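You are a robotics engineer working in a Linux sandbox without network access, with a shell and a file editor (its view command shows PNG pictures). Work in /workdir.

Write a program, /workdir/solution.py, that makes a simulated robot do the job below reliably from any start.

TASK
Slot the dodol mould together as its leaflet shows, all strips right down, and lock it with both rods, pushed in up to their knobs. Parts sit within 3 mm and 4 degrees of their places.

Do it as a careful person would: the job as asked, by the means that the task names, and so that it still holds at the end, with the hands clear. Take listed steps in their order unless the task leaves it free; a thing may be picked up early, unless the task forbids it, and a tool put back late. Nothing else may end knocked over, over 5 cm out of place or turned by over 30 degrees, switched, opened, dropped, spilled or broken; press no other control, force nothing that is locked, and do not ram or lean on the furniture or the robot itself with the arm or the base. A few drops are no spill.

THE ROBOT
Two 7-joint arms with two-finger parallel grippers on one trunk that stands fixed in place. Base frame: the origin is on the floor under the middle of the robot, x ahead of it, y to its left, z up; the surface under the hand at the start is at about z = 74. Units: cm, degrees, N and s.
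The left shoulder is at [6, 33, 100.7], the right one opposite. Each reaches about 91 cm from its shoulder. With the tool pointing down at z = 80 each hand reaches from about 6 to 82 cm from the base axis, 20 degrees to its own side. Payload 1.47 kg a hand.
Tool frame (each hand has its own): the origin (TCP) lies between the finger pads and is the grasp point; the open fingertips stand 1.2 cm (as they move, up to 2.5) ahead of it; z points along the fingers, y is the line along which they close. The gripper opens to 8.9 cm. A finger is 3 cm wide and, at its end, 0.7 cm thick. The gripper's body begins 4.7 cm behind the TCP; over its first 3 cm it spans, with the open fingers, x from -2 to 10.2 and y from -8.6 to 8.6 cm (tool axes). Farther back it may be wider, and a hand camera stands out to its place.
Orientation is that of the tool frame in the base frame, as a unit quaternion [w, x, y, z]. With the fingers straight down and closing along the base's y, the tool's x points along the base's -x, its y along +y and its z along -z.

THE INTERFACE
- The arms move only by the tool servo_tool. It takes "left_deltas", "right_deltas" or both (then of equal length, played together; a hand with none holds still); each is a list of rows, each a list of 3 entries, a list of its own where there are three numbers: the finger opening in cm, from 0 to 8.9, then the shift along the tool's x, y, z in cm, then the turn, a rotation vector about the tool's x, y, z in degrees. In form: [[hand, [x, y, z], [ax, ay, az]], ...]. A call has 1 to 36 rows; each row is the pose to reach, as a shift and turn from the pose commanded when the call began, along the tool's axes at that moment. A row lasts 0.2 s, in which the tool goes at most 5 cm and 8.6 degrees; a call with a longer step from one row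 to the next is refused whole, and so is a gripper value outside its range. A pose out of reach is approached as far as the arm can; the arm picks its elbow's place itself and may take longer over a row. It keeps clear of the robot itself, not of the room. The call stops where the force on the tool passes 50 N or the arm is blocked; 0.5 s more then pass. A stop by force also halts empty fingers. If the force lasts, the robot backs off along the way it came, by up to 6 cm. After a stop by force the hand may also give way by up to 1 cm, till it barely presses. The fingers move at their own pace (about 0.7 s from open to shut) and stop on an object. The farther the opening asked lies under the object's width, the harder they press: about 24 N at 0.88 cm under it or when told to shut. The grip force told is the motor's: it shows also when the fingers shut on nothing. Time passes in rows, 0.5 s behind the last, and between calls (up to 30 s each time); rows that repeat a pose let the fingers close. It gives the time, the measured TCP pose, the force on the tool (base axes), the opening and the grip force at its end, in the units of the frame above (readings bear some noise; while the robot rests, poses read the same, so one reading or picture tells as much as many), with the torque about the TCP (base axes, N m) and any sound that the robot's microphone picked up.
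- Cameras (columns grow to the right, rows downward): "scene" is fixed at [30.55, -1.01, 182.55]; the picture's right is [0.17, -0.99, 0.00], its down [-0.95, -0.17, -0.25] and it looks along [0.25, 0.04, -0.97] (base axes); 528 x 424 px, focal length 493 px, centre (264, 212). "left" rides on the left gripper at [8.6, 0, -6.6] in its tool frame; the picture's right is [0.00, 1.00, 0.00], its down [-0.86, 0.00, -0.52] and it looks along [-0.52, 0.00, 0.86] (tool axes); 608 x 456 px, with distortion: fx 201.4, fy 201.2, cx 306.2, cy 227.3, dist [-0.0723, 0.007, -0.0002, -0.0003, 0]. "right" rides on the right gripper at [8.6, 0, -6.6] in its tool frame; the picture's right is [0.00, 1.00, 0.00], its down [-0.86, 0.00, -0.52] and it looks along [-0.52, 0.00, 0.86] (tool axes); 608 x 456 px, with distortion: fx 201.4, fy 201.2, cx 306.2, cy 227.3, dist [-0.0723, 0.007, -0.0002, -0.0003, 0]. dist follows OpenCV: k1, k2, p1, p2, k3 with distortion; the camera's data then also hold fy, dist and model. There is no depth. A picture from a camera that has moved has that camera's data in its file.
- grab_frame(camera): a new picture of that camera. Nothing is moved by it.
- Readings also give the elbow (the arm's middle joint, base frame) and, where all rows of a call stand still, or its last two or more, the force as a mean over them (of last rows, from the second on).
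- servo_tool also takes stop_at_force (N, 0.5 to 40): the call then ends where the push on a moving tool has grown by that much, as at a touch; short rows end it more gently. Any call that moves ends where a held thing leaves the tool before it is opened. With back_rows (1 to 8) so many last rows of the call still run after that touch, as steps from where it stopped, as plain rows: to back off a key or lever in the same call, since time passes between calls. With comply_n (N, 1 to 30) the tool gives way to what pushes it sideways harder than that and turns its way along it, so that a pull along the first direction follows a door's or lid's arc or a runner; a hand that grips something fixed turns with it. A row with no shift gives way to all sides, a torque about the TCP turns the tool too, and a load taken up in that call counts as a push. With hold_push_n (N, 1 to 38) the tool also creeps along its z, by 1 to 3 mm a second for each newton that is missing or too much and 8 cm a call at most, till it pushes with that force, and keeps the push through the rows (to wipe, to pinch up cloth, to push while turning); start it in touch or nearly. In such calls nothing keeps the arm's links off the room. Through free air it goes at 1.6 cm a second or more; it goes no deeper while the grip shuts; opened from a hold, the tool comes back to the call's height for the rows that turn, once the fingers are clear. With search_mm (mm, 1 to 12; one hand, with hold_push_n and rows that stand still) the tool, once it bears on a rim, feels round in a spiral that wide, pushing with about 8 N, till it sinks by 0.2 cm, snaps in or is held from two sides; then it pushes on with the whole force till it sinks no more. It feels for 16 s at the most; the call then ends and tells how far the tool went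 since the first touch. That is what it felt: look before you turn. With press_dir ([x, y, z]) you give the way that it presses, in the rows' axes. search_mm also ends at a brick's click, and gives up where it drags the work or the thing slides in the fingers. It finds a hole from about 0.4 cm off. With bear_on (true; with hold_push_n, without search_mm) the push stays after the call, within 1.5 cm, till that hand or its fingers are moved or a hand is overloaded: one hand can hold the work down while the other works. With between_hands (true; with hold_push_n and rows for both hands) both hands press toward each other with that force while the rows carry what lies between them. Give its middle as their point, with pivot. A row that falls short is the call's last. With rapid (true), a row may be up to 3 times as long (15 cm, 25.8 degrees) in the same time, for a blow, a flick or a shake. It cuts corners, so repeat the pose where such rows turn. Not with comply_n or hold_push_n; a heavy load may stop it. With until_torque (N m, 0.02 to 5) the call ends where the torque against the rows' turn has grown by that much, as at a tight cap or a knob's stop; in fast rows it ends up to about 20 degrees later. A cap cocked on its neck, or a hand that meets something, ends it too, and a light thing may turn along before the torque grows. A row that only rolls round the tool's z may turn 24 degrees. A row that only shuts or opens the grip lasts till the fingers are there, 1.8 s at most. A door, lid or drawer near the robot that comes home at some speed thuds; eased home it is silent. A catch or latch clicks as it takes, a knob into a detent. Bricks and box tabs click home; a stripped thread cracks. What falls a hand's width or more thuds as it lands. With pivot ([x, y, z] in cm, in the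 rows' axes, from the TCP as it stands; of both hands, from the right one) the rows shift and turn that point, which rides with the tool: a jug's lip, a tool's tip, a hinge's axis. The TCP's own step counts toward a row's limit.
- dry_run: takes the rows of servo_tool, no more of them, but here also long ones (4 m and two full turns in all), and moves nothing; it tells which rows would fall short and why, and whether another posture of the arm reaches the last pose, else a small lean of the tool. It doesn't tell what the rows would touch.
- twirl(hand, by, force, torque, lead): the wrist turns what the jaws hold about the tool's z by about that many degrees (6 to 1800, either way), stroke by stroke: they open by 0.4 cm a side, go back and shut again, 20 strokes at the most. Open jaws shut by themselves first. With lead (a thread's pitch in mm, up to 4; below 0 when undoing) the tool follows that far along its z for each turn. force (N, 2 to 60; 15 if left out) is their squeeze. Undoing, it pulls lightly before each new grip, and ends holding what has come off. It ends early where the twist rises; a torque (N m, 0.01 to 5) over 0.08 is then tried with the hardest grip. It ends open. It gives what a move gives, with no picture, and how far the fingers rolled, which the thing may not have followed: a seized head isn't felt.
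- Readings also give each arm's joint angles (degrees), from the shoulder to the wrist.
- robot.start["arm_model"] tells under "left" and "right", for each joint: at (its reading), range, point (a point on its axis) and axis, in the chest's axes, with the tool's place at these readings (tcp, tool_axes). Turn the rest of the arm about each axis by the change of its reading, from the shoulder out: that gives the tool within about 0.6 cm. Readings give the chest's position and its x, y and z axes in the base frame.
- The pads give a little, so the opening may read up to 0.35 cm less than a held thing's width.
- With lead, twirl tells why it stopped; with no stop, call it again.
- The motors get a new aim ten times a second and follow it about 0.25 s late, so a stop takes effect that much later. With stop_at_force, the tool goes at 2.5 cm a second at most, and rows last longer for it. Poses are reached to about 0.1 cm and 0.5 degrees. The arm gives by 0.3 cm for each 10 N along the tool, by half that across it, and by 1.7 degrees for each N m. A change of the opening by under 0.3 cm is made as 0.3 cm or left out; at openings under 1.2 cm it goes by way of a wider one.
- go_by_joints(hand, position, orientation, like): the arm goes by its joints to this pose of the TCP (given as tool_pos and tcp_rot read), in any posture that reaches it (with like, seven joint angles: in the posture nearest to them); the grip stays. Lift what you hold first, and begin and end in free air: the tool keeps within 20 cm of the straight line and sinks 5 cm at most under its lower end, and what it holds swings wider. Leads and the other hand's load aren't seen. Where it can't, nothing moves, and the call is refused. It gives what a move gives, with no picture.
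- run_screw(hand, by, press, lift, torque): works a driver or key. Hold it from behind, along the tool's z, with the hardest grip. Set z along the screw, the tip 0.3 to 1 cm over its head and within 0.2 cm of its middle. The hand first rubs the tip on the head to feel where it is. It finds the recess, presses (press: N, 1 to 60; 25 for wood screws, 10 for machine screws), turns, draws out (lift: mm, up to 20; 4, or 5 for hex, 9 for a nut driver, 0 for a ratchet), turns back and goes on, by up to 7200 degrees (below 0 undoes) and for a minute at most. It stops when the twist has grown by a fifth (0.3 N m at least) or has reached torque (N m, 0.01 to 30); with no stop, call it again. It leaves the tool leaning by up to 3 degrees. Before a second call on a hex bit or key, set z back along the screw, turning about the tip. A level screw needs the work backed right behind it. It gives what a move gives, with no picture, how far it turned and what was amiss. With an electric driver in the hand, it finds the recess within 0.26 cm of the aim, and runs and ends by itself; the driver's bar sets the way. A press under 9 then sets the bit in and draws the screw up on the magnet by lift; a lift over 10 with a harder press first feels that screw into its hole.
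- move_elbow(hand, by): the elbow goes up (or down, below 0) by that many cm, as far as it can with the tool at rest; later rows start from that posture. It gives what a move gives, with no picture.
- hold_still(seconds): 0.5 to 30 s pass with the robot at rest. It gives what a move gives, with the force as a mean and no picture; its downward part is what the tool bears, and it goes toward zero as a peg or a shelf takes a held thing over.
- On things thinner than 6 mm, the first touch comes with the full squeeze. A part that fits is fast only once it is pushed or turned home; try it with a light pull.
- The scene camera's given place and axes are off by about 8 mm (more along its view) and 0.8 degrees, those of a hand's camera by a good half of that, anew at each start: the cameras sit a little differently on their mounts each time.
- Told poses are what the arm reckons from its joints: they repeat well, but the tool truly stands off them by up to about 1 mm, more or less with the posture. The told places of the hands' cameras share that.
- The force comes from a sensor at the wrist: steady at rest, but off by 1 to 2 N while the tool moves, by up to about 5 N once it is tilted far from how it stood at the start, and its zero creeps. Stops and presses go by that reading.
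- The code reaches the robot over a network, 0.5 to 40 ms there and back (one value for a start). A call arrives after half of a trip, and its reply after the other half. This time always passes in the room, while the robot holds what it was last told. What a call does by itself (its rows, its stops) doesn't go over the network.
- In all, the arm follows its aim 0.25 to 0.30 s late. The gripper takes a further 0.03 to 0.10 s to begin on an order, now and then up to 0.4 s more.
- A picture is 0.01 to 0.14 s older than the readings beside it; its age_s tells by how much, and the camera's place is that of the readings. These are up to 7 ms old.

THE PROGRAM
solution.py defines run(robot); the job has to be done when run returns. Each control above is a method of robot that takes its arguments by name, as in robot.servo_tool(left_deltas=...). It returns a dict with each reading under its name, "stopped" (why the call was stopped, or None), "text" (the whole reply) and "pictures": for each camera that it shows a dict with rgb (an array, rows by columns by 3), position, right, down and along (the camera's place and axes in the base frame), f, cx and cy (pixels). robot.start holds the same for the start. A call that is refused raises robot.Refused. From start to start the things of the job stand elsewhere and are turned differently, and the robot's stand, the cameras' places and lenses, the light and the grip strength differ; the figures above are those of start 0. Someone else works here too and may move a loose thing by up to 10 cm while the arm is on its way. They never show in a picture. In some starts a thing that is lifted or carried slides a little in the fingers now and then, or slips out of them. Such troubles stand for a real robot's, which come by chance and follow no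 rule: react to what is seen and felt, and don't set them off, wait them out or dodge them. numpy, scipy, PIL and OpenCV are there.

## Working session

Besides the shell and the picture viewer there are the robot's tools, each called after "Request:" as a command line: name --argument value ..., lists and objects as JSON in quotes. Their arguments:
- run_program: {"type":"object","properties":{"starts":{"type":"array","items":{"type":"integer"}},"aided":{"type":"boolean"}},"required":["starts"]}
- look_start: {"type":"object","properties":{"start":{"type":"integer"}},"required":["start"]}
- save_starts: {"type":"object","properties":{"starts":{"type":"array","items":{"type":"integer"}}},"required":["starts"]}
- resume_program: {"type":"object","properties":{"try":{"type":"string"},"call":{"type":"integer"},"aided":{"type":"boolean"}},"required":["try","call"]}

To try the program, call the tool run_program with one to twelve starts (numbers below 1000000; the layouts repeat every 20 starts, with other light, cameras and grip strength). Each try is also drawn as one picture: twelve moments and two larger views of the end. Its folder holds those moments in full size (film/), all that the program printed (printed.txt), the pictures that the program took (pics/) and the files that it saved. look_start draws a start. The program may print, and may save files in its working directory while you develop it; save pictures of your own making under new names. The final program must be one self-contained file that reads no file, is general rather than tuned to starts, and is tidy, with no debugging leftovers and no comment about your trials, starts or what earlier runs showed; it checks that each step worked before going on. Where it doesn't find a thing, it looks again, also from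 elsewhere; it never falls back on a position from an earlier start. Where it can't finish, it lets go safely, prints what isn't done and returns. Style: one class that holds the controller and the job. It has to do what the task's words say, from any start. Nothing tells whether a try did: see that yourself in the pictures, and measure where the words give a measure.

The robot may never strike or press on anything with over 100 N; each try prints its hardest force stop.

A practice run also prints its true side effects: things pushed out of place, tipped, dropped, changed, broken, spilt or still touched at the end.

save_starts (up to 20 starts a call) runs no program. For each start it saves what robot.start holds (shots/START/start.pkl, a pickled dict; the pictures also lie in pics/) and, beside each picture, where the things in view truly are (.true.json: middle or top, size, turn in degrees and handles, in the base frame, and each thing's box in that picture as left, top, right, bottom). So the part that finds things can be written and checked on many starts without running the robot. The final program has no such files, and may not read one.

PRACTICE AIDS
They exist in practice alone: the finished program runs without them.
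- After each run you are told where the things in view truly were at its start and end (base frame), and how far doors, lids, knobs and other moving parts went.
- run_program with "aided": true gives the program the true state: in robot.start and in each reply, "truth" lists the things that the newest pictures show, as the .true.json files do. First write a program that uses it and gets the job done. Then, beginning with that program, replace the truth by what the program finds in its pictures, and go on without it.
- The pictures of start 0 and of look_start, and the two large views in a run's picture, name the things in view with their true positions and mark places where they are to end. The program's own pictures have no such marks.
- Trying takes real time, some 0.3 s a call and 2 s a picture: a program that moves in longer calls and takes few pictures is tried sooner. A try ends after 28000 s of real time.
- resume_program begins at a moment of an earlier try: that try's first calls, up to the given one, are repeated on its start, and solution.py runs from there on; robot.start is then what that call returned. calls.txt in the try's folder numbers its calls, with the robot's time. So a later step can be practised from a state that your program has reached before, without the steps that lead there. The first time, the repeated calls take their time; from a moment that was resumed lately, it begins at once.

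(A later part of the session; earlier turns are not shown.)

```bash
cd /workdir && cat src/b_vision.py
```

```text
# ---------------------------------------------------------------- seeing

def camera_pose(picture):
    pose = np.eye(4)
    pose[:3] = np.column_stack([picture[key] for key in ("right", "down", "along", "position")])
    return pose


def make_view(picture, hand, mount, hands):
    """A hand camera's picture, with the camera's pose and the hands that stand in its way."""
    image = cv2.GaussianBlur(picture["rgb"].astype(np.float32), (0, 0), 0.6)
    levels, told = np.log(image + 20), camera_pose(picture)
    return Record(hand=hand, hands=hands, lens=picture, told=told, pose=told @ mount, image=image,
                  tinted=200 * (levels - 0.6 * levels.mean(2, keepdims=True)), colours={})


def project(view, points):
    """The pixels of some points, and which of them lie in the picture."""
    x, y, z = np.moveaxis(carry(inv(view.pose), points), -1, 0)
    depth = np.maximum(z, np.hypot(x, y) / 2.8)
    x, y = x / depth, y / depth
    k1, k2, p1, p2, k3 = view.lens["dist"]
    r = x * x + y * y
    scale = 1 + r * (k1 + r * (k2 + r * k3))
    u = (x * scale + 2 * p1 * x * y + p2 * (r + 2 * x * x)) * view.lens["f"] + view.lens["cx"]
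    v = (y * scale + 2 * p2 * x * y + p1 * (r + 2 * y * y)) * view.lens["fy"] + view.lens["cy"]
    height, width = view.image.shape[:2]
    return np.stack([u, v], -1), (z > 1) & (u > 4) & (v > 4) & (u < width - 5) & (v < height - 5)


def visible(view, points, things=()):
    """Which of some points are in the picture and not behind a hand or one of the things."""
    seen = project(view, points)[1]
    for pose, boxes, margin in view.hands + [(thing.pose, thing.shape.boxes, -0.03) for thing in things]:
        seen[seen] = ~hidden(view.pose[:3, 3], points[seen], pose, boxes, margin)
    return seen


def uncovered(view, things):
    """A mask that is 0 where the picture shows a hand or one of the things, bar the base's plate."""
    mask = np.ones(view.image.shape[:2], np.float32)
    solids = [(thing.pose, thing.shape.boxes[int(thing.shape is BASE):], 0.2) for thing in things]
    for pose, boxes, margin in view.hands + solids:
        for low, high in boxes + [[-margin], [margin]]:
            axis = np.argmax(high - low)
            rims = corners([(low, np.where(np.arange(3) == axis, low, high))])
            steps = np.linspace(0, high - low, int(max(high - low) / 3) + 2) * np.eye(3)[axis]
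            pixels, inside = project(view, carry(pose, rims + steps[:, None]))
            for k in np.flatnonzero(inside[:-1].any(1) | inside[1:].any(1)):
                outline = cv2.convexHull(pixels[k:k + 2].reshape(-1, 2).round().astype(np.int32))
                cv2.fillConvexPoly(mask, outline, 0)
    return mask


def ramp(values, zero, one):
    return np.clip((values - zero) / (one - zero), 0, 1)


def shades(rgb):
    red, green, blue = np.moveaxis(np.log(rgb + 4), -1, 0)
    return np.stack([red - green, green - blue, green], -1)


def sample(image, pixels, how=cv2.INTER_LINEAR):
    return cv2.remap(image, pixels.astype(np.float32), None, how, borderMode=cv2.BORDER_REPLICATE)


def typical_shade(view, points):
    """The typical colour at some points, as redness, yellowness and brightness."""
    pixels = project(view, points[visible(view, points)])[0]
    return np.median(shades(sample(view.image, pixels[None])[0]), axis=0)


def sort_colours(view, plate):
    """Tell how much each pixel looks like each material, given the shade of the base's plate."""
    red, yellow, bright = np.moveaxis(shades(view.image) - plate.astype(np.float32), -1, 0)
    view.colours = {
        "brown": ramp(red - 0.3 * np.minimum(yellow, 0.1), 0.06, 0.11) * ramp(red, 0.48, 0.36) * ramp(bright, 0, -0.2),
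        "red": ramp(red, 0.28, 0.45) * ramp(yellow - red, -0.15, -0.3),
        "white": ramp(yellow + red, -0.13, -0.22) * ramp(bright, -0.55, -0.15),
        "yellow": ramp(yellow - red, 0.03, 0.12) * ramp(bright, -1.0, -0.6),
        "tan": ramp(yellow, -0.13, -0.07) * ramp(red, 0.12, 0.06) * ramp(bright, -0.7, -0.4)}


def colour_count(view, colour, points):
    """How many of some points are in sight and show a colour."""
    return sample(view.colours[colour], project(view, points)[0][None])[0] @ visible(view, points)


def edge_probes(shape, pose, view, things, searching):
    """For each visible edge point: how it moves with the pose, and the edges that lie across it.

    A rod is round and shiny, so its outline is told by tint more than by brightness.
    """
    eye = carry(inv(pose), view.pose[:3, 3])
    points, tangents = rod_outline(eye) if shape is LOCKING_ROD else (shape.points, shape.tangents)
    seen = visible(view, carry(pose, points), things)
    if shape is not LOCKING_ROD:
        seen &= ~hidden(eye, points + 0.4 * unit(eye - points), np.eye(4), shape.boxes, 0.025)
    points, tangents = points[seen], tangents[seen]
    pixels = project(view, carry(pose, points))[0]
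    flow = (project(view, carry(pose, points[:, None] + 0.01 * np.eye(3)))[0] - pixels[:, None]) / 0.01
    along = np.einsum("ni,nij->nj", tangents, flow)
    clear = np.linalg.norm(along, axis=1) > 2.5
    if clear.sum() < 6:
        return None
    points, pixels, flow, along = points[clear], pixels[clear], flow[clear], unit(along[clear])
    across = along[:, ::-1] * [1, -1]
    by_shift = np.einsum("nij,nj->ni", flow, across)
    slopes = np.hstack([by_shift, np.radians(np.cross(points, by_shift))])

    offsets = np.arange(-49, 50) / 2 if searching else np.arange(-9, 10) / 2
    lines = pixels[:, None] + offsets[:, None] * across[:, None]
    image = view.tinted if shape is LOCKING_ROD else view.image
    before, middle, after = (sample(image, lines + step * along[:, None], cv2.INTER_CUBIC) for step in (-1.2, 0, 1.2))
    profile = (before + middle + after) / 3
    rise = np.linalg.norm(profile[:, 2:] - profile[:, :-2], axis=2)
    slant = np.linalg.norm(after - before, axis=2)[:, 1:-1] / 2.4
    strength = rise ** 2 / (rise ** 2 + 4 * slant ** 2 + 25)
    if searching and shape.colour:
        match = grey_dilation(sample(view.colours[shape.colour], lines)[:, 1:-1], size=(1, 9))
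        strength *= 0.5 + 0.5 * match
    left, right = np.roll(rise, 1, 1), np.roll(rise, -1, 1)
    strength *= (rise >= left) & (rise > right)
    strength[:, [0, -1]] = 0
    places = offsets[1:-1] + 0.25 * np.clip((left - right) / np.minimum(left - 2 * rise + right, -1e-6), -1, 1)
    return slopes, strength, places


def search_step(slopes, strength, start, spread, rng):
    """The change of pose that puts the most points on edges: many random tries climb uphill."""
    chosen = rng.permutation(len(slopes))[:400]
    slopes, strength = slopes[chosen].astype(np.float32), strength[chosen]
    width, rows = strength.shape[1], np.arange(len(chosen)) * strength.shape[1]

    def scores(steps):
        places = np.clip(2 * steps.astype(np.float32) @ slopes.T + width / 2, 0, width - 1).astype(np.int32)
        return 300 * field[rows + places].mean(-1) - 0.5 * np.sum(((steps + start) / spread) ** 2, -1)

    steps = rng.normal(size=(5000, 6)) * spread * rng.uniform(0.3, 1.3, (5000, 1)) - start
    steps[0] = 0
    for blur, kept in ((1.6, 100), (1.2, 60), (1.0, 40), (0.8, 25), (0.6, 12)):
        bell = -0.5 * (np.arange(-10, 11)[None] / 2 / blur) ** 2
        field = np.exp(grey_dilation(np.log(strength + 0.02), structure=bell)).ravel()
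        steps = steps[np.argsort(-scores(steps))[:kept]]
        stride = np.linalg.cholesky(inv(3 * slopes.T @ slopes / len(slopes) / blur ** 2 + np.diag(4 / spread ** 2)))
        for _ in range(2):
            sizes = rng.uniform(0.3, 1.5, (kept, 12, 1)) * (np.arange(12) > 0)[:, None]
            tries = steps[:, None] + sizes * rng.normal(size=(kept, 12, 6)) @ stride.T
            steps = tries[np.arange(kept), scores(tries).argmax(1)]
    return steps[scores(steps).argmax()]


def fit(shape, guess, views, spread, things=(), searches=2):
    """Move a shape from a guessed pose until its edges lie on those in the pictures.

    `spread` is how far off the guess may be, along and about the shape's own axes. The result
    tells the pose, the number of edge points in sight, and the share of them that found an edge.
    """
    pose, spread, rng = guess, np.array(spread, float), np.random.default_rng(0)
    prior = np.diag(1 / spread ** 2)
    for stage in range(searches + 2):
        probes = [edge_probes(shape, pose, view, things, stage < searches) for view in views]
        if not any(probes):
            return Record(pose=guess, count=0, share=0.0, information=prior)
        slopes, strength, places = map(np.vstack, zip(*filter(None, probes)))
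        start, step, rows = untwist(inv(guess) @ pose), np.zeros(6), np.arange(len(slopes))
        if stage < searches:
            step = search_step(slopes, strength, start, spread, rng)
        for tolerance in (1.0, 0.8, 0.6, 0.6):
            misses = places - (slopes @ step)[:, None]
            merit = strength * np.exp(-0.5 * (misses / tolerance / 1.3) ** 2)
            miss, weight = misses[rows, merit.argmax(1)], merit.max(1)
            information = slopes.T @ (slopes * weight[:, None]) / 0.7 ** 2 + prior
            step = step + np.linalg.solve(information, slopes.T @ (weight * miss) / 0.7 ** 2 - prior @ (start + step))
        pose = pose @ twist(step)
    return Record(pose=pose, count=len(weight), share=weight.mean(), information=information)


def calibrate(views, base):
    """From several views of the base: its pose, and how each camera truly sits on its hand."""
    sightings = []
    for view in views:
        found = fit(BASE, base, [view], [0.8, 0.8, 0.7, 0.8, 0.8, 1.5])
        if found.count > 100 and found.share > SURE:
            doubt = inv(found.information) + np.diag(np.repeat([0.04, 0.08], 3) ** 2)
            sightings.append((view, inv(found.pose) @ view.pose, np.linalg.cholesky(inv(doubt)).T))
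    if any(sum(view.hand == hand for view, _, _ in sightings) < 3 for hand in HANDS):
        raise Setback("the cameras did not see the base well enough")

    def unpack(steps):
        return base @ twist(steps[:6]), dict(zip(HANDS, map(twist, steps[6:].reshape(2, 6))))

    def misfits(steps):
        pose, mounts = unpack(steps)
        return np.concatenate([steps / np.r_[3, 3, 0.1, 0.1, 0.1, 3, [0.5] * 12]] + [
            weights @ untwist(seen @ inv(view.told @ mounts[view.hand]) @ pose)
            for view, seen, weights in sightings])
    best = least_squares(misfits, np.zeros(18), loss="soft_l1", f_scale=2)
    log('calibration', len(sightings), np.linalg.norm(best.fun[18:].reshape(-1, 6), axis=1))  #DEV
    return unpack(best.x)


def colour_volume(views, colour, grid, known):
    """How well the pictures agree on a colour at each point of a grid, known things left out."""
    total, weight = 0, 0.25
    for view in views:
        pixels, inside = project(view, grid)
        pixels = pixels.reshape(-1, grid.shape[2], 2)
        free = sample(uncovered(view, [t for t in known if colour in t.shape.pattern]), pixels)
        worth = free.reshape(inside.shape) * inside * (25 / np.linalg.norm(grid - view.pose[:3, 3], axis=-1)) ** 2
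        total, weight = total + worth * sample(view.colours[colour], pixels).reshape(inside.shape), weight + worth
    return (total / weight).astype(np.float32)


def likely_places(shape, views, middle, known):
    """Level poses at which a shape's pattern of colours fits the table best, the best first."""
    xs, ys = middle[0] + np.arange(-33, 27, GRID), middle[1] + np.arange(-66, 66, GRID)
    heights = middle[2] + np.array(shape.heights)
    grid = np.stack(np.meshgrid(heights, xs, ys, indexing="ij"), -1)[..., [1, 2, 0]]
    volumes = {colour: colour_volume(views, colour, grid, known) for colour in shape.pattern}
    maps = {colour: volume.max(0) ** 2 for colour, volume in volumes.items()}
    offsets = np.stack(np.meshgrid(*[np.arange(-70, 71) * GRID] * 2, [0], indexing="ij"), -1)[:, :, 0]
    headings, scores = np.arange(0, 360 if shape is LOCKING_ROD else 180, 2.5), []
    for heading in headings:
        x, y = np.moveaxis(carry(turn(z=-heading), offsets), -1, 0)[:2]
        score = 0
        for colour, patches in shape.pattern.items():
            kernel = 0
            for weight, (x0, x1), (y0, y1) in patches:
                patch = ramp(np.minimum(x - x0, x1 - x), -GRID / 2, GRID / 2) * ramp(
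                    np.minimum(y - y0, y1 - y), -GRID / 2, GRID / 2)
                kernel = kernel + weight * patch / patch.sum()
            score = score + cv2.filter2D(maps[colour], -1, kernel.astype(np.float32), borderType=cv2.BORDER_CONSTANT)
        scores.append(score)
    best, heading_at = np.max(scores, 0), headings[np.argmax(scores, 0)]
    while best.max() > 0.15:
        cell = np.unravel_index(best.argmax(), best.shape)
        pose = shift(xs[cell[0]], ys[cell[1]]) @ turn(z=heading_at[cell])
        x, y = np.moveaxis(carry(inv(pose), grid[0]), -1, 0)[:2]
        best[(np.abs(x) < 8) & (np.abs(y) < 1.8)] = 0
        on_line = (np.abs(x) < 8.5) & (np.abs(y) < 0.4)
        columns = next(iter(volumes.values()))[:, on_line] ** 4 + 1e-9
        slope, level = np.polyfit(x[on_line], heights @ columns / columns.sum(0), 1, w=columns.max(0) ** 0.25)
        yield pose @ shift(z=level) @ turn(y=-np.degrees(np.arctan(slope)))


def postures(shape, place, rolls):
    """The ways in which a shape may lie at a place, each with the doubt that is left about it."""
    if shape is BASE:
        return [(on_table(place) @ turn(z=angle), [1.2, 1.2, 0.5, 0.5, 0.5, 2.5]) for angle in (0, 90)]
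    if shape is LOCKING_ROD:
        return [(place, [0.7, 0.4, 0.8, 0.01, 3, 1.5])]
    upright, flat = {"white": (1.4, 0.2), "brown": (0.2, 1.0)}[shape.colour]
    sinks = np.interp(np.abs(np.sin(np.radians(rolls))), (0, 1), (upright, flat))
    return [(shift(z=-sink) @ place @ turn(x=roll), [0.9, 0.6, 0.6, 12, 2.5, 2.5]) for roll, sink in zip(rolls, sinks)]


def colour_support(shape, pose, views, things):
    """How much of a part's surface is in sight, and the share of that which shows its colour."""
    points, normals, areas = shape.skin
    if shape.colour == "white":
        areas = areas * (normals @ pose[2, :3] > 0.6)
    seen_area = good_area = 1e-6
    for view in views:
        eye = carry(inv(pose), view.pose[:3, 3])
        facing = dot(normals, unit(eye - points))[:, 0] * areas
        seen = (facing > 0) & visible(view, carry(pose, points), things)
        if shape is not LOCKING_ROD:
            seen &= ~hidden(eye, points, np.eye(4), shape.boxes, 0)
        if seen.any():
            pixels = project(view, carry(pose, points[seen]))[0]
            seen_area += facing[seen].sum()
            good_area += facing[seen] @ sample(view.colours[shape.colour], pixels[None])[0]
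    return seen_area, good_area / seen_area


def knob_scores(pose, views, things, offsets):
    """How much the pictures speak for or against the red knob, at some offsets from its place on a rod."""
    redness = 0
    for view in views:
        toward = unit(carry(inv(pose), view.pose[:3, 3]) * [0, 1, 1])
        points = carry(pose, np.outer(offsets + (KNOB - ROD) / 2, [1, 0, 0]) + 0.5 * toward)
        red = sample(view.colours["red"], project(view, points)[0][None])[0]
        redness = redness + (red - 0.4) * visible(view, points, things)
    return ramp(np.abs(offsets[:, None] - offsets), 1.2, 0.6) @ redness


def fit_rod(shape, guess, views, spread, things, searches):
    """Fit a rod. The edges at the two ends of its knob look alike, so the knob's colour has the last word."""
    offsets = np.linspace(-8, 8, 81)
    for _ in range(2):
        found = fit(shape, guess, views, spread, things, searches)
        scores = knob_scores(found.pose, views, things, offsets)
        in_place, offset = np.interp(0, offsets, scores), offsets[scores.argmax()]
        if abs(offset) < 0.7 or scores.max() < max(in_place + 2.5, 1.5):
            break
        if found.share > 0.45: log('   KNOB offset', offset, in_place, found.share)  #DEV
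        guess = found.pose @ shift(offset)
    found.share *= in_place > -2.5
    return found


def measure(shape, guess, views, spread, things=(), searches=2):
    """Fit a shape, and judge by its edges and its colour whether it is really there.

    It is `sure` if both agree. It is `likely`, which will do for a thing that is expected there,
    if its edges are clear although shadow has taken its colour.
    """
    found = (fit_rod if shape is LOCKING_ROD else fit)(shape, guess, views, spread, things, searches)
    area, found.coloured = colour_support(shape, found.pose, views, things) if shape.colour else (1, 1)
    found.shape, found.merit = shape, area * (found.coloured - 0.5) * found.share ** 2
    in_sight = found.count > 22 * min(len(views), 2)
    found.sure = in_sight and found.share > SURE and found.coloured > 0.55
    found.likely = found.sure or in_sight and found.share > 0.62 - 0.6 * min(found.coloured, 0.33)
    return found


def remeasure(part, views, things):
    """Measure a part near its known pose. A strip may well lie level, and right on the table."""
    if part.shape is LOCKING_ROD:
        upright = 0.15 if len(views) < 4 else 1
        spread = 0.3 * np.where(np.abs(part.pose[2, :3]) > 0.7, upright, 1)
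        return measure(part.shape, part.pose, views, [*spread, 0.01, upright, 1], things)
    tries = [measure(part.shape, part.pose, views, [0.4, 0.3, 0.3, 6, 1.5, 1.5], things),
             measure(part.shape, levelled(part.pose), views, [0.4, 0.3, 0.3, 1, 0.7, 0.7], things)]
    found, points = max(tries, key=lambda one: one.share), corners(part.shape.boxes)
    bedded = shift(z=TABLE - underside(levelled(found.pose), part.shape.boxes)) @ levelled(found.pose)
    if np.abs(carry(bedded, points) - carry(found.pose, points)).max() < 0.48:
        found.pose = bedded
    return found


def measure_held(shape, tool, place, views, things):
    """Measure a part between the fingers, in which it may have slid or swung from its known place."""
    squeezed = np.abs(place[1, :3])
    spread = np.r_[0.7 - 0.5 * squeezed, 0.8 + 2.5 * squeezed]
    spread[3] *= 0.01 if shape is LOCKING_ROD else 1
    swings, pads = (0, 6, -6, 13, -13, 21, -21, 29, -29, 37, -37), shift(z=1.6)
    tries = [measure(shape, tool @ pads @ turn(y=swing) @ inv(pads) @ place, views, spread, things) for swing in swings]
    best = tries[np.argmax([one.likely + one.share - 0.03 * bool(swing) for one, swing in zip(tries, swings)])]
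    if np.linalg.norm(untwist(inv(tool @ place) @ best.pose)[3:]) > 3:
        return measure(shape, best.pose, views, spread, things, 1)
    return best


def overlap(one, other):
    """Whether two things would have to fill the same space.

    Crossed strips may pass through each other's notches, and a rod may pass through the base's posts.
    """
    if other.shape is BASE:
        solid = BASE.boxes[:1] if one.shape is LOCKING_ROD else BASE.boxes
        return clearance(one.pose, one.shape.boxes, other.pose, solid).min() < -0.6
    parallel = abs(one.pose[:3, 0] @ other.pose[:3, 0]) > 0.95
    return parallel and clearance(one.pose, hull(one.shape.boxes), other.pose, hull(other.shape.boxes))[0] < -0.25


def find(wanted, views, middle, known, thorough=False):
    """Search the table for a thing of each of the wanted shapes, which share their colours."""
    rolls, spare = (np.arange(0, 360, 45), 3) if thorough else (np.arange(0, 360, 90), 1)
    shapes = {shape.name: shape for shape in wanted}.values()
    tries = [measure(shape, guess, views, spread, known, 3) for shape in shapes
             for place in islice(likely_places(shape, views, middle, known), len(wanted) + spare)
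             for guess, spread in postures(shape, place, rolls)]
    DEBUG(tries)  #DEV
    found = []
    for best in sorted(tries, key=lambda one: -one.merit):
        if best.sure and not any(overlap(best, other) for other in known[:1] + found):
            found.append(best)
    return found[:len(wanted)]
```

```bash
cd /workdir && cat src/c_plan.py && sed -n 1,330p src/d_job.py
```

```text
# ---------------------------------------------------------------- planning

def ways_to_grip(shape):
    """A hand's poses in a part's frame, each with its cost and the width that it spans.

    A strip is best taken at its middle. A rod is best taken nearer its tip, with the camera that
    way too, which leaves room for the other hand at the knob.
    """
    rod, ways = shape is LOCKING_ROD, []
    if rod:
        sides = [(roll, 0, 2 * ROD_RADIUS, (0.8, 0.5, 0.25)) for roll in range(0, 360, 20)]
        spots = [3.5, 1.8, 0, -1.8, -3.5, 10, -10]
    else:
        sides = [(roll, STRIP_HEIGHT / 2, shape.width, (1.9, 1.4, 1.0, 0.7)) for roll in (0, 180)]
        sides += [(roll, shape.width / 2, STRIP_HEIGHT, (shape.width + 0.7, shape.width - 0.15)) for roll in (90, 270)]
        spots = [x for x in np.array([0, 1, -1, 2, -2, 3, -3, 4, -4]) * (LONG_WALL_AT + LONG_DIVIDER_AT) / 4
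                 if abs(x) < shape.length / 2 - FINGER_HALF_WIDTH]
    for (roll, surface, width, depths), heading, lean in product(sides, (0, 180), (0, 12, 24, 36, 48, -15)):
        hand, rolled = pointing(heading, lean) @ shift(z=-FINGERTIP), turn(x=roll)
        ahead, sine = np.cos(np.radians(heading)), np.sin(np.radians(abs(lean)))
        for (rank, depth), x in product(enumerate(depths), spots):
            if lean == 0 or depth > FINGER_HALF_WIDTH * sine:
                tip = x + ahead * (depth + FINGER_HALF_WIDTH * sine) * np.tan(np.radians(lean)) / 2
                awkward = abs(x - spots[0]) / 7 + rod * heading / 400
                ways.append((awkward + abs(lean) / 50 + rank / 2, width, rolled @ shift(tip, 0, surface - depth) @ hand))
        if rod and heading == 0 and 0 <= lean <= 36:
            tip = KNOB - ROD / 2 - 0.3 - FINGER_HALF_WIDTH * np.cos(np.radians(lean))
            ways.append((2 + lean / 50, 2 * KNOB_RADIUS, rolled @ shift(tip, 0, -1.1) @ hand))
    costs, widths, grips = map(np.array, zip(*ways))
    return Record(costs=costs, widths=widths, grips=grips)


def fits(tool, width, slack, solids, margin=0.1):
    """Whether a hand in this pose, shut on a width or opened by some slack, touches none of the solids."""
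    boxes = np.vstack([hand_boxes(width + slack), hand_boxes(width + 0.7)[:2]])
    return all(clearance(tool, boxes, *solid).min() > margin for solid in solids)


def seats():
    """Each part's shape and its pose on the base, in the leaflet's order."""
    middle = FLOOR + STRIP_HEIGHT / 2
    lengthways = [(LONG_WALL, LONG_WALL_AT), (LONG_WALL, -LONG_WALL_AT),
                  (LONG_DIVIDER, LONG_DIVIDER_AT), (LONG_DIVIDER, -LONG_DIVIDER_AT)]
    crossways = [(SHORT_WALL, SHORT_WALL_AT), (SHORT_WALL, -SHORT_WALL_AT), (SHORT_DIVIDER, SHORT_DIVIDER_AT),
                 (SHORT_DIVIDER, 0), (SHORT_DIVIDER, -SHORT_DIVIDER_AT)]
    places = [(shape, shift(x, 0, middle) @ turn(z=90)) for shape, x in lengthways]
    places += [(shape, shift(0, y, middle)) for shape, y in crossways]
    places += [(LOCKING_ROD, shift(x, ROD / 2 - KNOB - POST_OUTER, HOLE_HEIGHT) @ turn(z=90))
               for x in (LONG_WALL_AT, -LONG_WALL_AT)]
    return [Record(shape=shape, seat=seat, pose=None, done=False) for shape, seat in places]


def racks_under(parts):
    """For each part that rests in a rack, its piece of that rack: the board and the two bars across it."""
    racks = []
    for part in parts:
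        bed = part.pose[2, 3] - (ROD_RADIUS if part.shape is LOCKING_ROD else STRIP_HEIGHT / 2)
        if abs(bed - TABLE - RACK_BED) < 0.35 and abs(part.pose[2, 0]) < 0.03:
            end, bar, side = (11, 4.5, 3.3) if part.shape.length == SHORT else (15, 7, 2.3)
            boxes = [span((x - half, x + half), (-side, side), (0, height))
                     for x, half, height in ((0, end, 0.4), (-bar, 0.5, 2), (bar, 0.5, 2))]
            racks.append(Record(pose=on_table(part.pose), shape=Record(boxes=np.array(boxes))))
    return racks


def alike(shape):
    """The turns that leave a part looking the same."""
    if shape is LOCKING_ROD:
        return np.array([turn(x=angle) for angle in range(0, 360, 10)])
    return np.array([turn(), turn(z=180)])


def way_in(shape):
    """Where a part starts on its way into its seat, as a shift in the seat's frame."""
    return shift(x=KNOB - ROD - 1.5) if shape is LOCKING_ROD else shift(z=POST_TOP - FLOOR + 0.8)


def ends(shape):
    return np.array([[-shape.length / 2, 0, 0], [shape.length / 2, 0, 0]])


def meeting_places(middle, aside):
    """Poses over the table in which a part may go from one hand to the other."""
    turns = np.array([turn(z=yaw) @ turn(x=roll) for yaw in range(0, 360, 15) for roll in range(0, 360, 15)])
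    return np.concatenate([shift(min(middle[0], 62) + ahead, middle[1] / 2 + aside, 92) @ turns for ahead in (0, -6)])


def slides(part, obstacle, shortest, middle_x):
    """Ways to slide a part, first along and then across itself, each in small steps, the shortest first.

    They lead away from an obstacle or from what props the part up, and not to the table's front edge.
    """
    along, top = unit(part.pose[:3, 0] * [1, 1, 0]), part.pose[:3, np.abs(part.pose[2, :3]).argmax()]
    across, forward = np.cross(UP, along), middle_x - part.pose[0, 3]
    slope = 0 if part.shape is LOCKING_ROD else (top * np.sign(top[2]) - obstacle) @ across
    strokes, options = (0, 1, -1, 1.5, -1.5, 2.1, -2.1, 3, -3, 4, -4, 6, -6, 8, -8, 11, -11, 15, -15), []
    for ahead, aside in product(strokes, strokes[:13]):
        end, length = ahead * along + aside * across, abs(ahead) + abs(aside)
        downhill = abs(slope) < 0.08 or aside * np.sign(slope) >= (2 if abs(ahead) < 6 else 0)
        if downhill and length >= shortest and forward - end[0] < max(18, forward + 0.5):
            run = np.linspace(0, length, int(2 * length) + 2)[1:, None]
            steps = np.clip(ahead, -run, run) * along + np.sign(aside) * np.maximum(run - abs(ahead), 0) * across
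            options.append((length + abs(forward - end[0] - 4) / 10, steps))
    return [steps for _, steps in sorted(options, key=lambda option: option[0])]


def strain(hand, tools, later, steepest=50):
    """The cost of holding a hand in each of some poses, and then in others; endless where it cannot."""
    ease = np.minimum(comfort(hand, tools), comfort(hand, later))
    upright = -tools[..., 2, 2] > np.cos(np.radians(steepest))
    return np.where((ease > 0) & upright, 1 - ease + 2 * np.abs(tools[..., 2, 1]), np.inf)


def cheapest(costs):
    """The indices of the costs that are not endless, the lowest first."""
    return np.argsort(costs)[:np.isfinite(costs).sum()]


def cheapest_pairs(costs):
    """The rows and columns of a table's costs that are not endless, the lowest first."""
    return zip(*np.unravel_index(cheapest(costs.ravel()), costs.shape))


def arm_balls(hand, tool):
    """The middles of balls that cover an arm from its gripper to its elbow."""
    arm = posture(hand, tool)
    return np.vstack([carry(tool, [[0, 0, -18], [0, 0, -WRIST_TO_TCP]]), np.linspace(arm.wrist, arm.elbow, 4)])


def arms_gap(hand, solids, other_solids):
    """The gap between the two arms. Their solids, as (pose, boxes), begin with the grippers."""
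    balls, other_balls = arm_balls(hand, solids[0][0]), arm_balls(OTHER[hand], other_solids[0][0])
    return min(np.linalg.norm(balls[:, None] - other_balls, axis=2).min() - 2 * ARM_RADIUS,
               *(distance(balls, *solid) - ARM_RADIUS for solid in other_solids),
               *(distance(other_balls, *solid) - ARM_RADIUS for solid in solids),
               *(clearance(*mine, *theirs).min() for mine in solids for theirs in other_solids))


def glide(start, goal, stride=2.5):
    """Even steps on the straight way from one pose to another."""
    way = untwist(inv(start) @ goal)
    count = int(max(np.linalg.norm(way[:3]) / stride, np.linalg.norm(way[3:]) / 8)) + 1
    return [start @ twist(way * share) for share in np.arange(1, count + 1) / count]


def through(poses):
    """The longest steps that the arm takes, from the first of some poses through all the others."""
    return [step for start, goal in zip(poses, poses[1:]) for step in glide(start, goal, 4.6)]


def sweep(hand, start, goal, bulge):
    """Steps from one pose to another, in which the wrist's angles change evenly and its way bulges."""
    first, last = (np.r_[arm.wrist, arm.bend, arm.swing, arm.roll] for arm in (posture(hand, start), posture(hand, goal)))
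    count = int(np.abs((last - first) / [3.5, 3.5, 3.5, 6, 6, 7]).max() + np.linalg.norm(bulge)) + 1
    states = [first + share * (last - first) + 4 * share * (1 - share) * np.r_[bulge, 0, 0, 0]
              for share in np.arange(1, count) / count]
    return through([start] + [tool_pose(hand, state[:3], *state[3:]) for state in states] + [goal])


def patch(pose, half_x, half_y, height):
    """A grid of points on a level rectangle."""
    return carry(pose, list(product(np.linspace(-half_x, half_x, 15), np.linspace(-half_y, half_y, 15), [height])))


class MouldAssembly:
    """The robot's controller and the job."""

    def __init__(self, robot):
        self.robot, self.reading = robot, robot.start
        self.troubles = (Setback, robot.Refused, ValueError, IndexError, cv2.error)
        self.aim = {hand: self.tool(hand) for hand in HANDS}
        self.opening = dict.fromkeys(HANDS, WIDE_OPEN)
        self.held = dict.fromkeys(HANDS)
        self.mount = dict.fromkeys(HANDS, np.eye(4))
        self.plate, self.base, self.middle = {}, None, None
        self.keep_out = np.array([TRUNK])
        self.seats, self.loose, self.racks = seats(), [], []
        self.tried, self.failures = [], 0
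        for shape in PARTS:
            shape.ways = ways_to_grip(shape)

    # ------------------------------------------------------------ moving

    def tool(self, hand):
        pose = shift(*self.reading[hand + "_tool_pos"])
        pose[:3, :3] = Rotation.from_quat(np.roll(self.reading[hand + "_tcp_rot"], -1)).as_matrix()
        return pose

    def gap(self, hand):
        return self.reading[hand + "_finger_gap"]

    def play(self, hand, path, **options):
        """Run a hand through a list of poses. Tells whether it was stopped or fell short on the way."""
        for first in range(0, len(path), 21):
            poses = path[first:first + 21]
            if first:
                poses = through([self.aim[hand], poses[0]]) + poses[1:]
            steps = [untwist(inv(self.aim[hand]) @ pose).tolist() for pose in poses]
            rows = [[float(self.opening[hand]), step[:3], step[3:]] for step in steps]
            self.reading = self.robot.servo_tool(**{hand + "_deltas": rows}, **options)
            lag = untwist(inv(poses[-1]) @ self.tool(hand))
            astray = self.reading["stopped"] or np.linalg.norm(lag[:3]) > 0.17 or np.linalg.norm(lag[3:]) > 0.65
            self.aim[hand] = self.tool(hand) if astray else poses[-1]
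            if astray: log('   astray', hand, lag, self.reading["stopped"], self.reading[hand + "_wrist_force"], self.gap(hand))  #DEV
            self.check_loads()
            if self.reading["stopped"] or np.linalg.norm(lag[3:]) > 3 or np.linalg.norm(lag[:3]) > 1:
                return True
        return False

    def check_loads(self):
        for hand, load in self.held.items():
            if load and self.gap(hand) < max(load.gap - 0.5, 0.6 * load.gap - 0.05):
                self.held[hand] = None
                raise Setback(f"a {load.shape.name} slipped out of the fingers")

    def go(self, hand, goal):
        """Move straight to a pose nearby. An arm that was pressing on something takes two goes."""
        for _ in range(2):
            if not self.play(hand, glide(self.aim[hand], goal) + [goal]):
                return
            if self.reading["stopped"]:
                break
        raise Setback(f"the {hand} hand was held up on its way")

    def nudge(self, hand, position):
        """Bring a hand exactly to a position nearby, and leave its orientation alone."""
        for _ in range(3):
            miss = position - self.tool(hand)[:3, 3]
            if np.abs(miss @ self.aim[hand][:3, :3]).max() > 0.055:
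                self.go(hand, shift(*miss) @ self.aim[hand])
        if np.linalg.norm(position - self.tool(hand)[:3, 3]) > 0.25:
            raise Setback(f"the {hand} arm falls short of its place")

    def feel(self, hand, goal, force):
        """Move straight toward a pose until something is touched. Tells whether it was."""
        return self.play(hand, glide(self.aim[hand], goal, stride=0.3), stop_at_force=force)

    def set_fingers(self, hand, opening):
        self.opening[hand] = opening
        self.play(hand, [self.aim[hand]] * 2)

    def solids(self, hand, tool):
        """The boxes of a hand and of what it holds, for the hand in a given pose."""
        load = self.held[hand]
        if load:
            return [(tool, hand_boxes(load.gap)), (tool @ load.place, load.shape.boxes)]
        return [(tool, hand_boxes(self.opening[hand]))]

    def lowest(self, hand, tool):
        return min(underside(*solid) for solid in self.solids(hand, tool))

    def raised(self, hand, tool, height=SAFE_HEIGHT):
        """A hand's pose, lifted till the hand and its load are over a height."""
        return shift(z=max(height - self.lowest(hand, tool), 0)) @ tool

    def room(self, hand, tool, other_tool=None):
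        """The least gap from a hand in this pose to the other arm, the trunk and what stands behind the work."""
        other, mine = OTHER[hand], self.solids(hand, tool)
        theirs = self.solids(other, self.tool(other) if other_tool is None else other_tool)
        return min(arms_gap(hand, mine, theirs), *(clearance(*solid, np.eye(4), self.keep_out).min() for solid in mine))

    def route(self, hand, goal):
        """A path up, over everything on the table and down again, or None if there is no room."""
        start = self.aim[hand]
        over_start, over_goal = self.raised(hand, start), self.raised(hand, goal)
        needed = min(1.5, self.room(hand, start) - 0.3, self.room(hand, goal) - 0.3)
        reach = max(FULL_REACH, *posture(hand, np.array([over_start, over_goal])).reach) + 0.3
        for back, aside, up in sorted(product((0, 8, 16, 24), (0, 10, 20), (0, 8)), key=sum):
            across = sweep(hand, over_start, over_goal, (-back, SIDE[hand] * aside, up))
            sags, steps = np.array([SAFE_HEIGHT - 1 - self.lowest(hand, pose) for pose in across]), np.arange(len(across))
            lifts = np.max(sags - 1.5 * np.abs(steps[:, None] - steps), axis=1).clip(0)
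            across = through([over_start] + [shift(z=lift) @ pose for lift, pose in zip(lifts, across)] + [over_goal])
            path = glide(start, over_start) + across + glide(over_goal, goal)
            if posture(hand, np.array(across)).reach.max() < reach and all(self.room(hand, pose) > needed for pose in path):
                return path
        return None

    def travel(self, hand, goal):
        """Bring a hand to a pose anywhere, with the other one making way if it must."""
        other = OTHER[hand]
        if not self.held[hand] and self.winding(hand) > 90:
            self.unwind(hand)
        for attempt in range(3):
            path = self.route(hand, goal) if self.held[other] or self.room(hand, goal) > 1.5 else None
            if not path and not self.held[other]:
                self.follow(other, self.route(other, self.rest(other)))
                path = self.route(hand, goal)
            if not path:
                self.follow(hand, self.route(hand, self.rest(hand)))
                path = self.route(hand, goal)
            self.follow(hand, path)
            lag = untwist(inv(goal) @ self.tool(hand))
            if np.linalg.norm(lag[:3]) < 0.7 and np.linalg.norm(lag[3:]) < 1.5 and (attempt or self.winding(hand) < 150):
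                return
            self.unwind(hand)
            if attempt and not self.held[other]:
                self.swing(hand, self.raised(hand, goal, SAFE_HEIGHT + 10))
        raise Setback(f"the {hand} arm did not reach its pose")

    def follow(self, hand, path):
        if not path:
            raise Setback(f"there is no room for the {hand} arm to move")
        if self.play(hand, path + [path[-1]]) and self.reading["stopped"]:
            raise Setback(f"the {hand} arm was stopped: {self.reading['stopped']}")

    def rest(self, hand):
        return shift(54, SIDE[hand] * 47, 98) @ pointing(-SIDE[hand] * 60 * bool(self.held[hand]), 0)

    def winding(self, hand):
        """How far an arm has wound itself up: its joints drift against each other as the hand turns."""
        return np.abs(np.take(self.reading[hand + "_joint angles"], [0, 2, 4]) * [1, 1, 0.85]).max()

    def unwind(self, hand):
        """Bring an arm back to its resting pose, in its plain posture."""
        log('UNWIND', hand, self.reading[hand + "_joint angles"])  #DEV
        self.follow(hand, self.route(hand, self.rest(hand)))
        self.swing(hand, self.rest(hand))
        log('   unwound', self.reading[hand + "_joint angles"])  #DEV

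    def swing(self, hand, goal):
        """Go by the joints to a pose high in the air, elbow up. Where no way is found, shift the elbow."""
        arm, rotation = posture(hand, goal), np.roll(Rotation.from_matrix(goal[:3, :3]).as_quat(), 1)
        ahead = -SIDE[hand] * bearing(arm.wrist - SHOULDER[hand])
        like = np.array([ahead, 15, 0, 110, -SIDE[hand] * arm.swing, arm.bend, SIDE[hand] * arm.roll])
        for lift in (-6, 6):
            try:
                self.reading = self.robot.go_by_joints(
                    hand=hand, position=goal[:3, 3].tolist(), orientation=rotation.tolist(), like=like.tolist())
                break
            except self.robot.Refused:
                log('REFUSED swing')  #DEV
                self.reading = self.robot.move_elbow(hand=hand, by=lift)
        self.aim[hand] = self.tool(hand)
        self.check_loads()

    # ------------------------------------------------------------ looking

    def placed(self):
        return [seat for seat in self.seats if seat.pose is not None]

    def things(self, but=None):
        """Everything on the table whose place is known."""
        return without([self.base] + self.placed() + self.loose, but)

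    def snap(self, hand):
        picture = self.robot.grab_frame(camera=hand)["pictures"][hand]
        margin = 0.15 if self.plate else 0.7
        hands = [(self.tool(hand), hand_boxes(self.gap(hand))[:-1], margin),
                 (self.tool(OTHER[hand]), hand_boxes(self.gap(OTHER[hand])), margin + 0.2)]
        view = make_view(picture, hand, self.mount[hand], hands)
        if self.plate:
            sort_colours(view, self.plate[hand])
        keep(self, view)  #DEV
        return view

    def vantage(self, hand, points, eyes, worth, like=None):
        """A hand's pose that puts its camera at one of the eyes, with all the points in sight.

        After repeated setbacks the choice varies.
        """
        turns = np.array([pointing(heading, lean) for heading in range(0, 360, 15) for lean in (0, 15, 30, 45)])
        tools = np.repeat(turns[None], len(eyes), 0)
        tools[..., :3, 3] = np.asarray(eyes)[:, None] - turns[:, :3, :3] @ CAMERA[:3, 3]
        cameras = tools @ CAMERA
        rays = (points - cameras[..., None, :3, 3]) @ cameras[..., :3, :3]
        x, y = np.moveaxis(rays[..., :2] / np.maximum(rays[..., 2:], 0.1), -1, 0)
        framed = (np.abs(x) < 1.35) & (y > -1.0) & (y < np.where(np.abs(x) < 0.3, 0.6, 0.1))
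        like = self.aim[hand] if like is None else like
        turning = np.arccos(np.clip((np.einsum("nij,ij->n", turns[:, :3, :3], like[:3, :3]) - 1) / 2, -1, 1))
        ease = comfort(hand, tools)
        whim = np.random.default_rng(self.failures).normal(size=len(eyes)) * 0.07 * np.clip(self.failures - 1, 0, 3)
        merits = (worth + whim)[:, None] + 2 * framed.mean(-1) + 0.2 * ease - 0.15 * turning
        order = cheapest(np.where(ease > 0.5, -merits, np.inf).ravel())
        blockers = self.solids(OTHER[hand], self.tool(OTHER[hand]))[:1] * bool(self.held[OTHER[hand]])
        best, best_merit = None, -99
        for tool, eye, merit in zip(*(a[order] for a in (
                tools.reshape(-1, 4, 4), cameras[..., :3, 3].reshape(-1, 3), merits.ravel()))):
            if merit <= best_merit:
                break
            merit -= sum(2 * hidden(eye, points, pose, boxes, 0.3).mean() for pose, boxes in blockers)
            if merit > best_merit and self.lowest(hand, tool) > SAFE_HEIGHT - 0.5 and self.has_room(hand, tool):
                best, best_merit = tool, merit
        if best is None:
            raise Setback(f"the {hand} hand has nowhere to look from")
        return best

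    def has_room(self, hand, tool):
        load = self.held[OTHER[hand]]
        if load:
            gaps = (self.room(hand, tool, other_tool) for other_tool in [None] + load.next_poses)
            return all(gap > 2.5 for gap in gaps) and bool(self.route(hand, tool))
        return clearance(tool, hand_boxes(WIDE_OPEN), np.eye(4), self.keep_out).min() > 1

    def look(self, hand, points, eye, like=None):
        """Take a picture of some points from a place, or from as near to it as the arm gets."""
        offsets = np.array(list(product((0, -4, -8, -14, 4), (0, 5, -5, 10, -10), (0, 4))))
        self.opening[hand] = WIDE_OPEN
        self.travel(hand, self.vantage(hand, points, eye + offsets, -np.linalg.norm(offsets, axis=1) / 20, like))
        return self.snap(hand)

    def watch(self, hand, points, across):
        """Take a picture of some points from close by, looking along a direction as well as can be."""
        middle = points.mean(0)
        eyes = np.array([middle + distance * (turn(z=around) @ turn(y=-up))[:3, 0] for around in range(0, 360, 20)
                         for up in (25, 35, 45, 60, 80) for distance in (13, 17, 22, 28)])
        rays = points - eyes[:, None]
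        worth = np.mean(np.abs(unit(rays) @ across) * 20 / np.linalg.norm(rays, axis=2), axis=1)
        self.opening[hand] = WIDE_OPEN
        self.travel(hand, self.vantage(hand, points, eyes, worth))
        return self.snap(hand)

    def move_base(self, pose):
        """Take note of the base's place. Where it first stood is the table's middle, with tall things behind."""
        self.base.pose = on_table(pose)
        for seat in self.placed():
            seat.pose = self.base.pose @ seat.seat
        if self.middle is None:
            self.middle = self.base.pose[:3, 3].copy()
        back = max(self.middle[0] + 18, pose[0, 3] + 15)
        self.keep_out = np.array([TRUNK] + [span((back + behind, 150), (-99, 99), (0, TABLE + height))
                                            for behind, height in ((0, 8), (3, 30))])

    def follow_base(self, views, things=()):
        """Measure the base afresh, and put each view in its exact place against it."""
        around = self.placed() + list(things)
        found = measure(BASE, self.base.pose, views, [0.5, 0.5, 0.05, 0.05, 0.05, 1], around)
        log('   base', found.count, '%.2f' % found.share, untwist(inv(self.base.pose) @ found.pose))  #DEV
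        if not found.sure:
            raise Setback("the base is not where it was")
        self.move_base(found.pose)
        for view in views:
            own = measure(BASE, self.base.pose, [view], [0.1, 0.1, 0.1, 0.2, 0.2, 0.2], around, 1)
            log('    view', view.hand, own.count, '%.2f' % own.share, untwist(inv(self.base.pose) @ own.pose))  #DEV
            if own.sure:
                view.pose = self.base.pose @ inv(own.pose) @ view.pose

    def find_base(self):
        """Find the base, use it to calibrate the hands' cameras, and see which end bears the brass caps."""
        middle, views = np.array([62, 0, TABLE]), []
        for ahead, aside, hand in product((44, 54, 36), (22, 36), HANDS):
            self.travel(hand, shift(ahead, SIDE[hand] * aside, 101) @ pointing(0, 22))
            views.append(self.snap(hand))
            sort_colours(views[-1], typical_shade(views[-1], patch(shift(*middle), 20, 45, 0)) + PLATE_OVER_TABLE)
            found = find([BASE], views[-1:], middle, [])
            if found:
                break
        else:
            raise Setback("the base was not found")
        self.base = Record(shape=BASE, pose=None)
        self.move_base(found[0].pose)
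        middle = self.base.pose[:3, 3]
        outline = carry(self.base.pose, list(product((-8, 8), (-12, 12), [4])))
        for hand in HANDS:
            outward = bearing(middle - SHOULDER[hand])
            for roll, lean, eye in ((-70, 15, (-3, 6, 24)), (0, 30, (-6, 0, 22)), (70, 15, (0, -3, 24))):
                views.append(self.look(hand, outline, middle + np.multiply(eye, [1, SIDE[hand], 1]),
                                       pointing(outward + SIDE[hand] * roll, lean)))
        pose, self.mount = calibrate(views, self.base.pose)
        for view in views:
            view.pose = view.told @ self.mount[view.hand]
        self.plate = {hand: np.median([typical_shade(view, patch(pose, 8, 8, FLOOR))
                                       for view in views[-6:] if view.hand == hand], 0) for hand in HANDS}
        for view in views:
            sort_colours(view, self.plate[view.hand])
        caps = [(x + aside, (POST_OUTER + CAP_OUTER) / 2, POST_TOP)
                for x in (-LONG_WALL_AT, LONG_WALL_AT) for aside in (-0.6, 0, 0.6)]
        self.move_base(max(pose, pose @ turn(z=180),
                           key=lambda way: sum(colour_count(view, "yellow", carry(way, caps)) for view in views)))
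        log('calibrated', untwist(pose), [untwist(m) for m in self.mount.values()])  #DEV

    def overlook(self, hand, spots, step):
        """Pictures from above of places along the table. Each step shifts the points of view."""
        views = []
        for aside, ahead in spots:
            origin = self.base.pose[:3, 3] if aside < 10 else self.middle
            spot = shift(*origin) @ shift((0, -4, 3)[step % 3], SIDE[hand] * (aside + 4 * (step % 2)))
            views.append(self.look(hand, carry(spot, list(product((-13, 12), (-8, 8), [2]))),
                                   carry(spot, [ahead, 0, 26]), pointing(0, 20)))
        return views

    def recover_base(self, views):
        """Find the base again, wherever it has been pushed."""
        found = measure(BASE, self.base.pose, views, [0.5, 0.5, 0.05, 0.05, 0.05, 1], self.placed())
        found = [found] if found.sure else find([BASE], views, self.middle, [])
        if not found:
            raise Setback("the base was not found")
        self.move_base(found[0].pose @ turn(z=0 if found[0].pose[:3, 0] @ self.base.pose[:3, 0] > 0 else 180))

    def survey(self, step):
        """Look over the whole table, and find all that is not yet in its seat."""
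        views = [view for hand in HANDS for view in self.overlook(hand, ((8, 3), (22, -7), (35, 3), (49, -5)), step)]
        self.recover_base(views)
```

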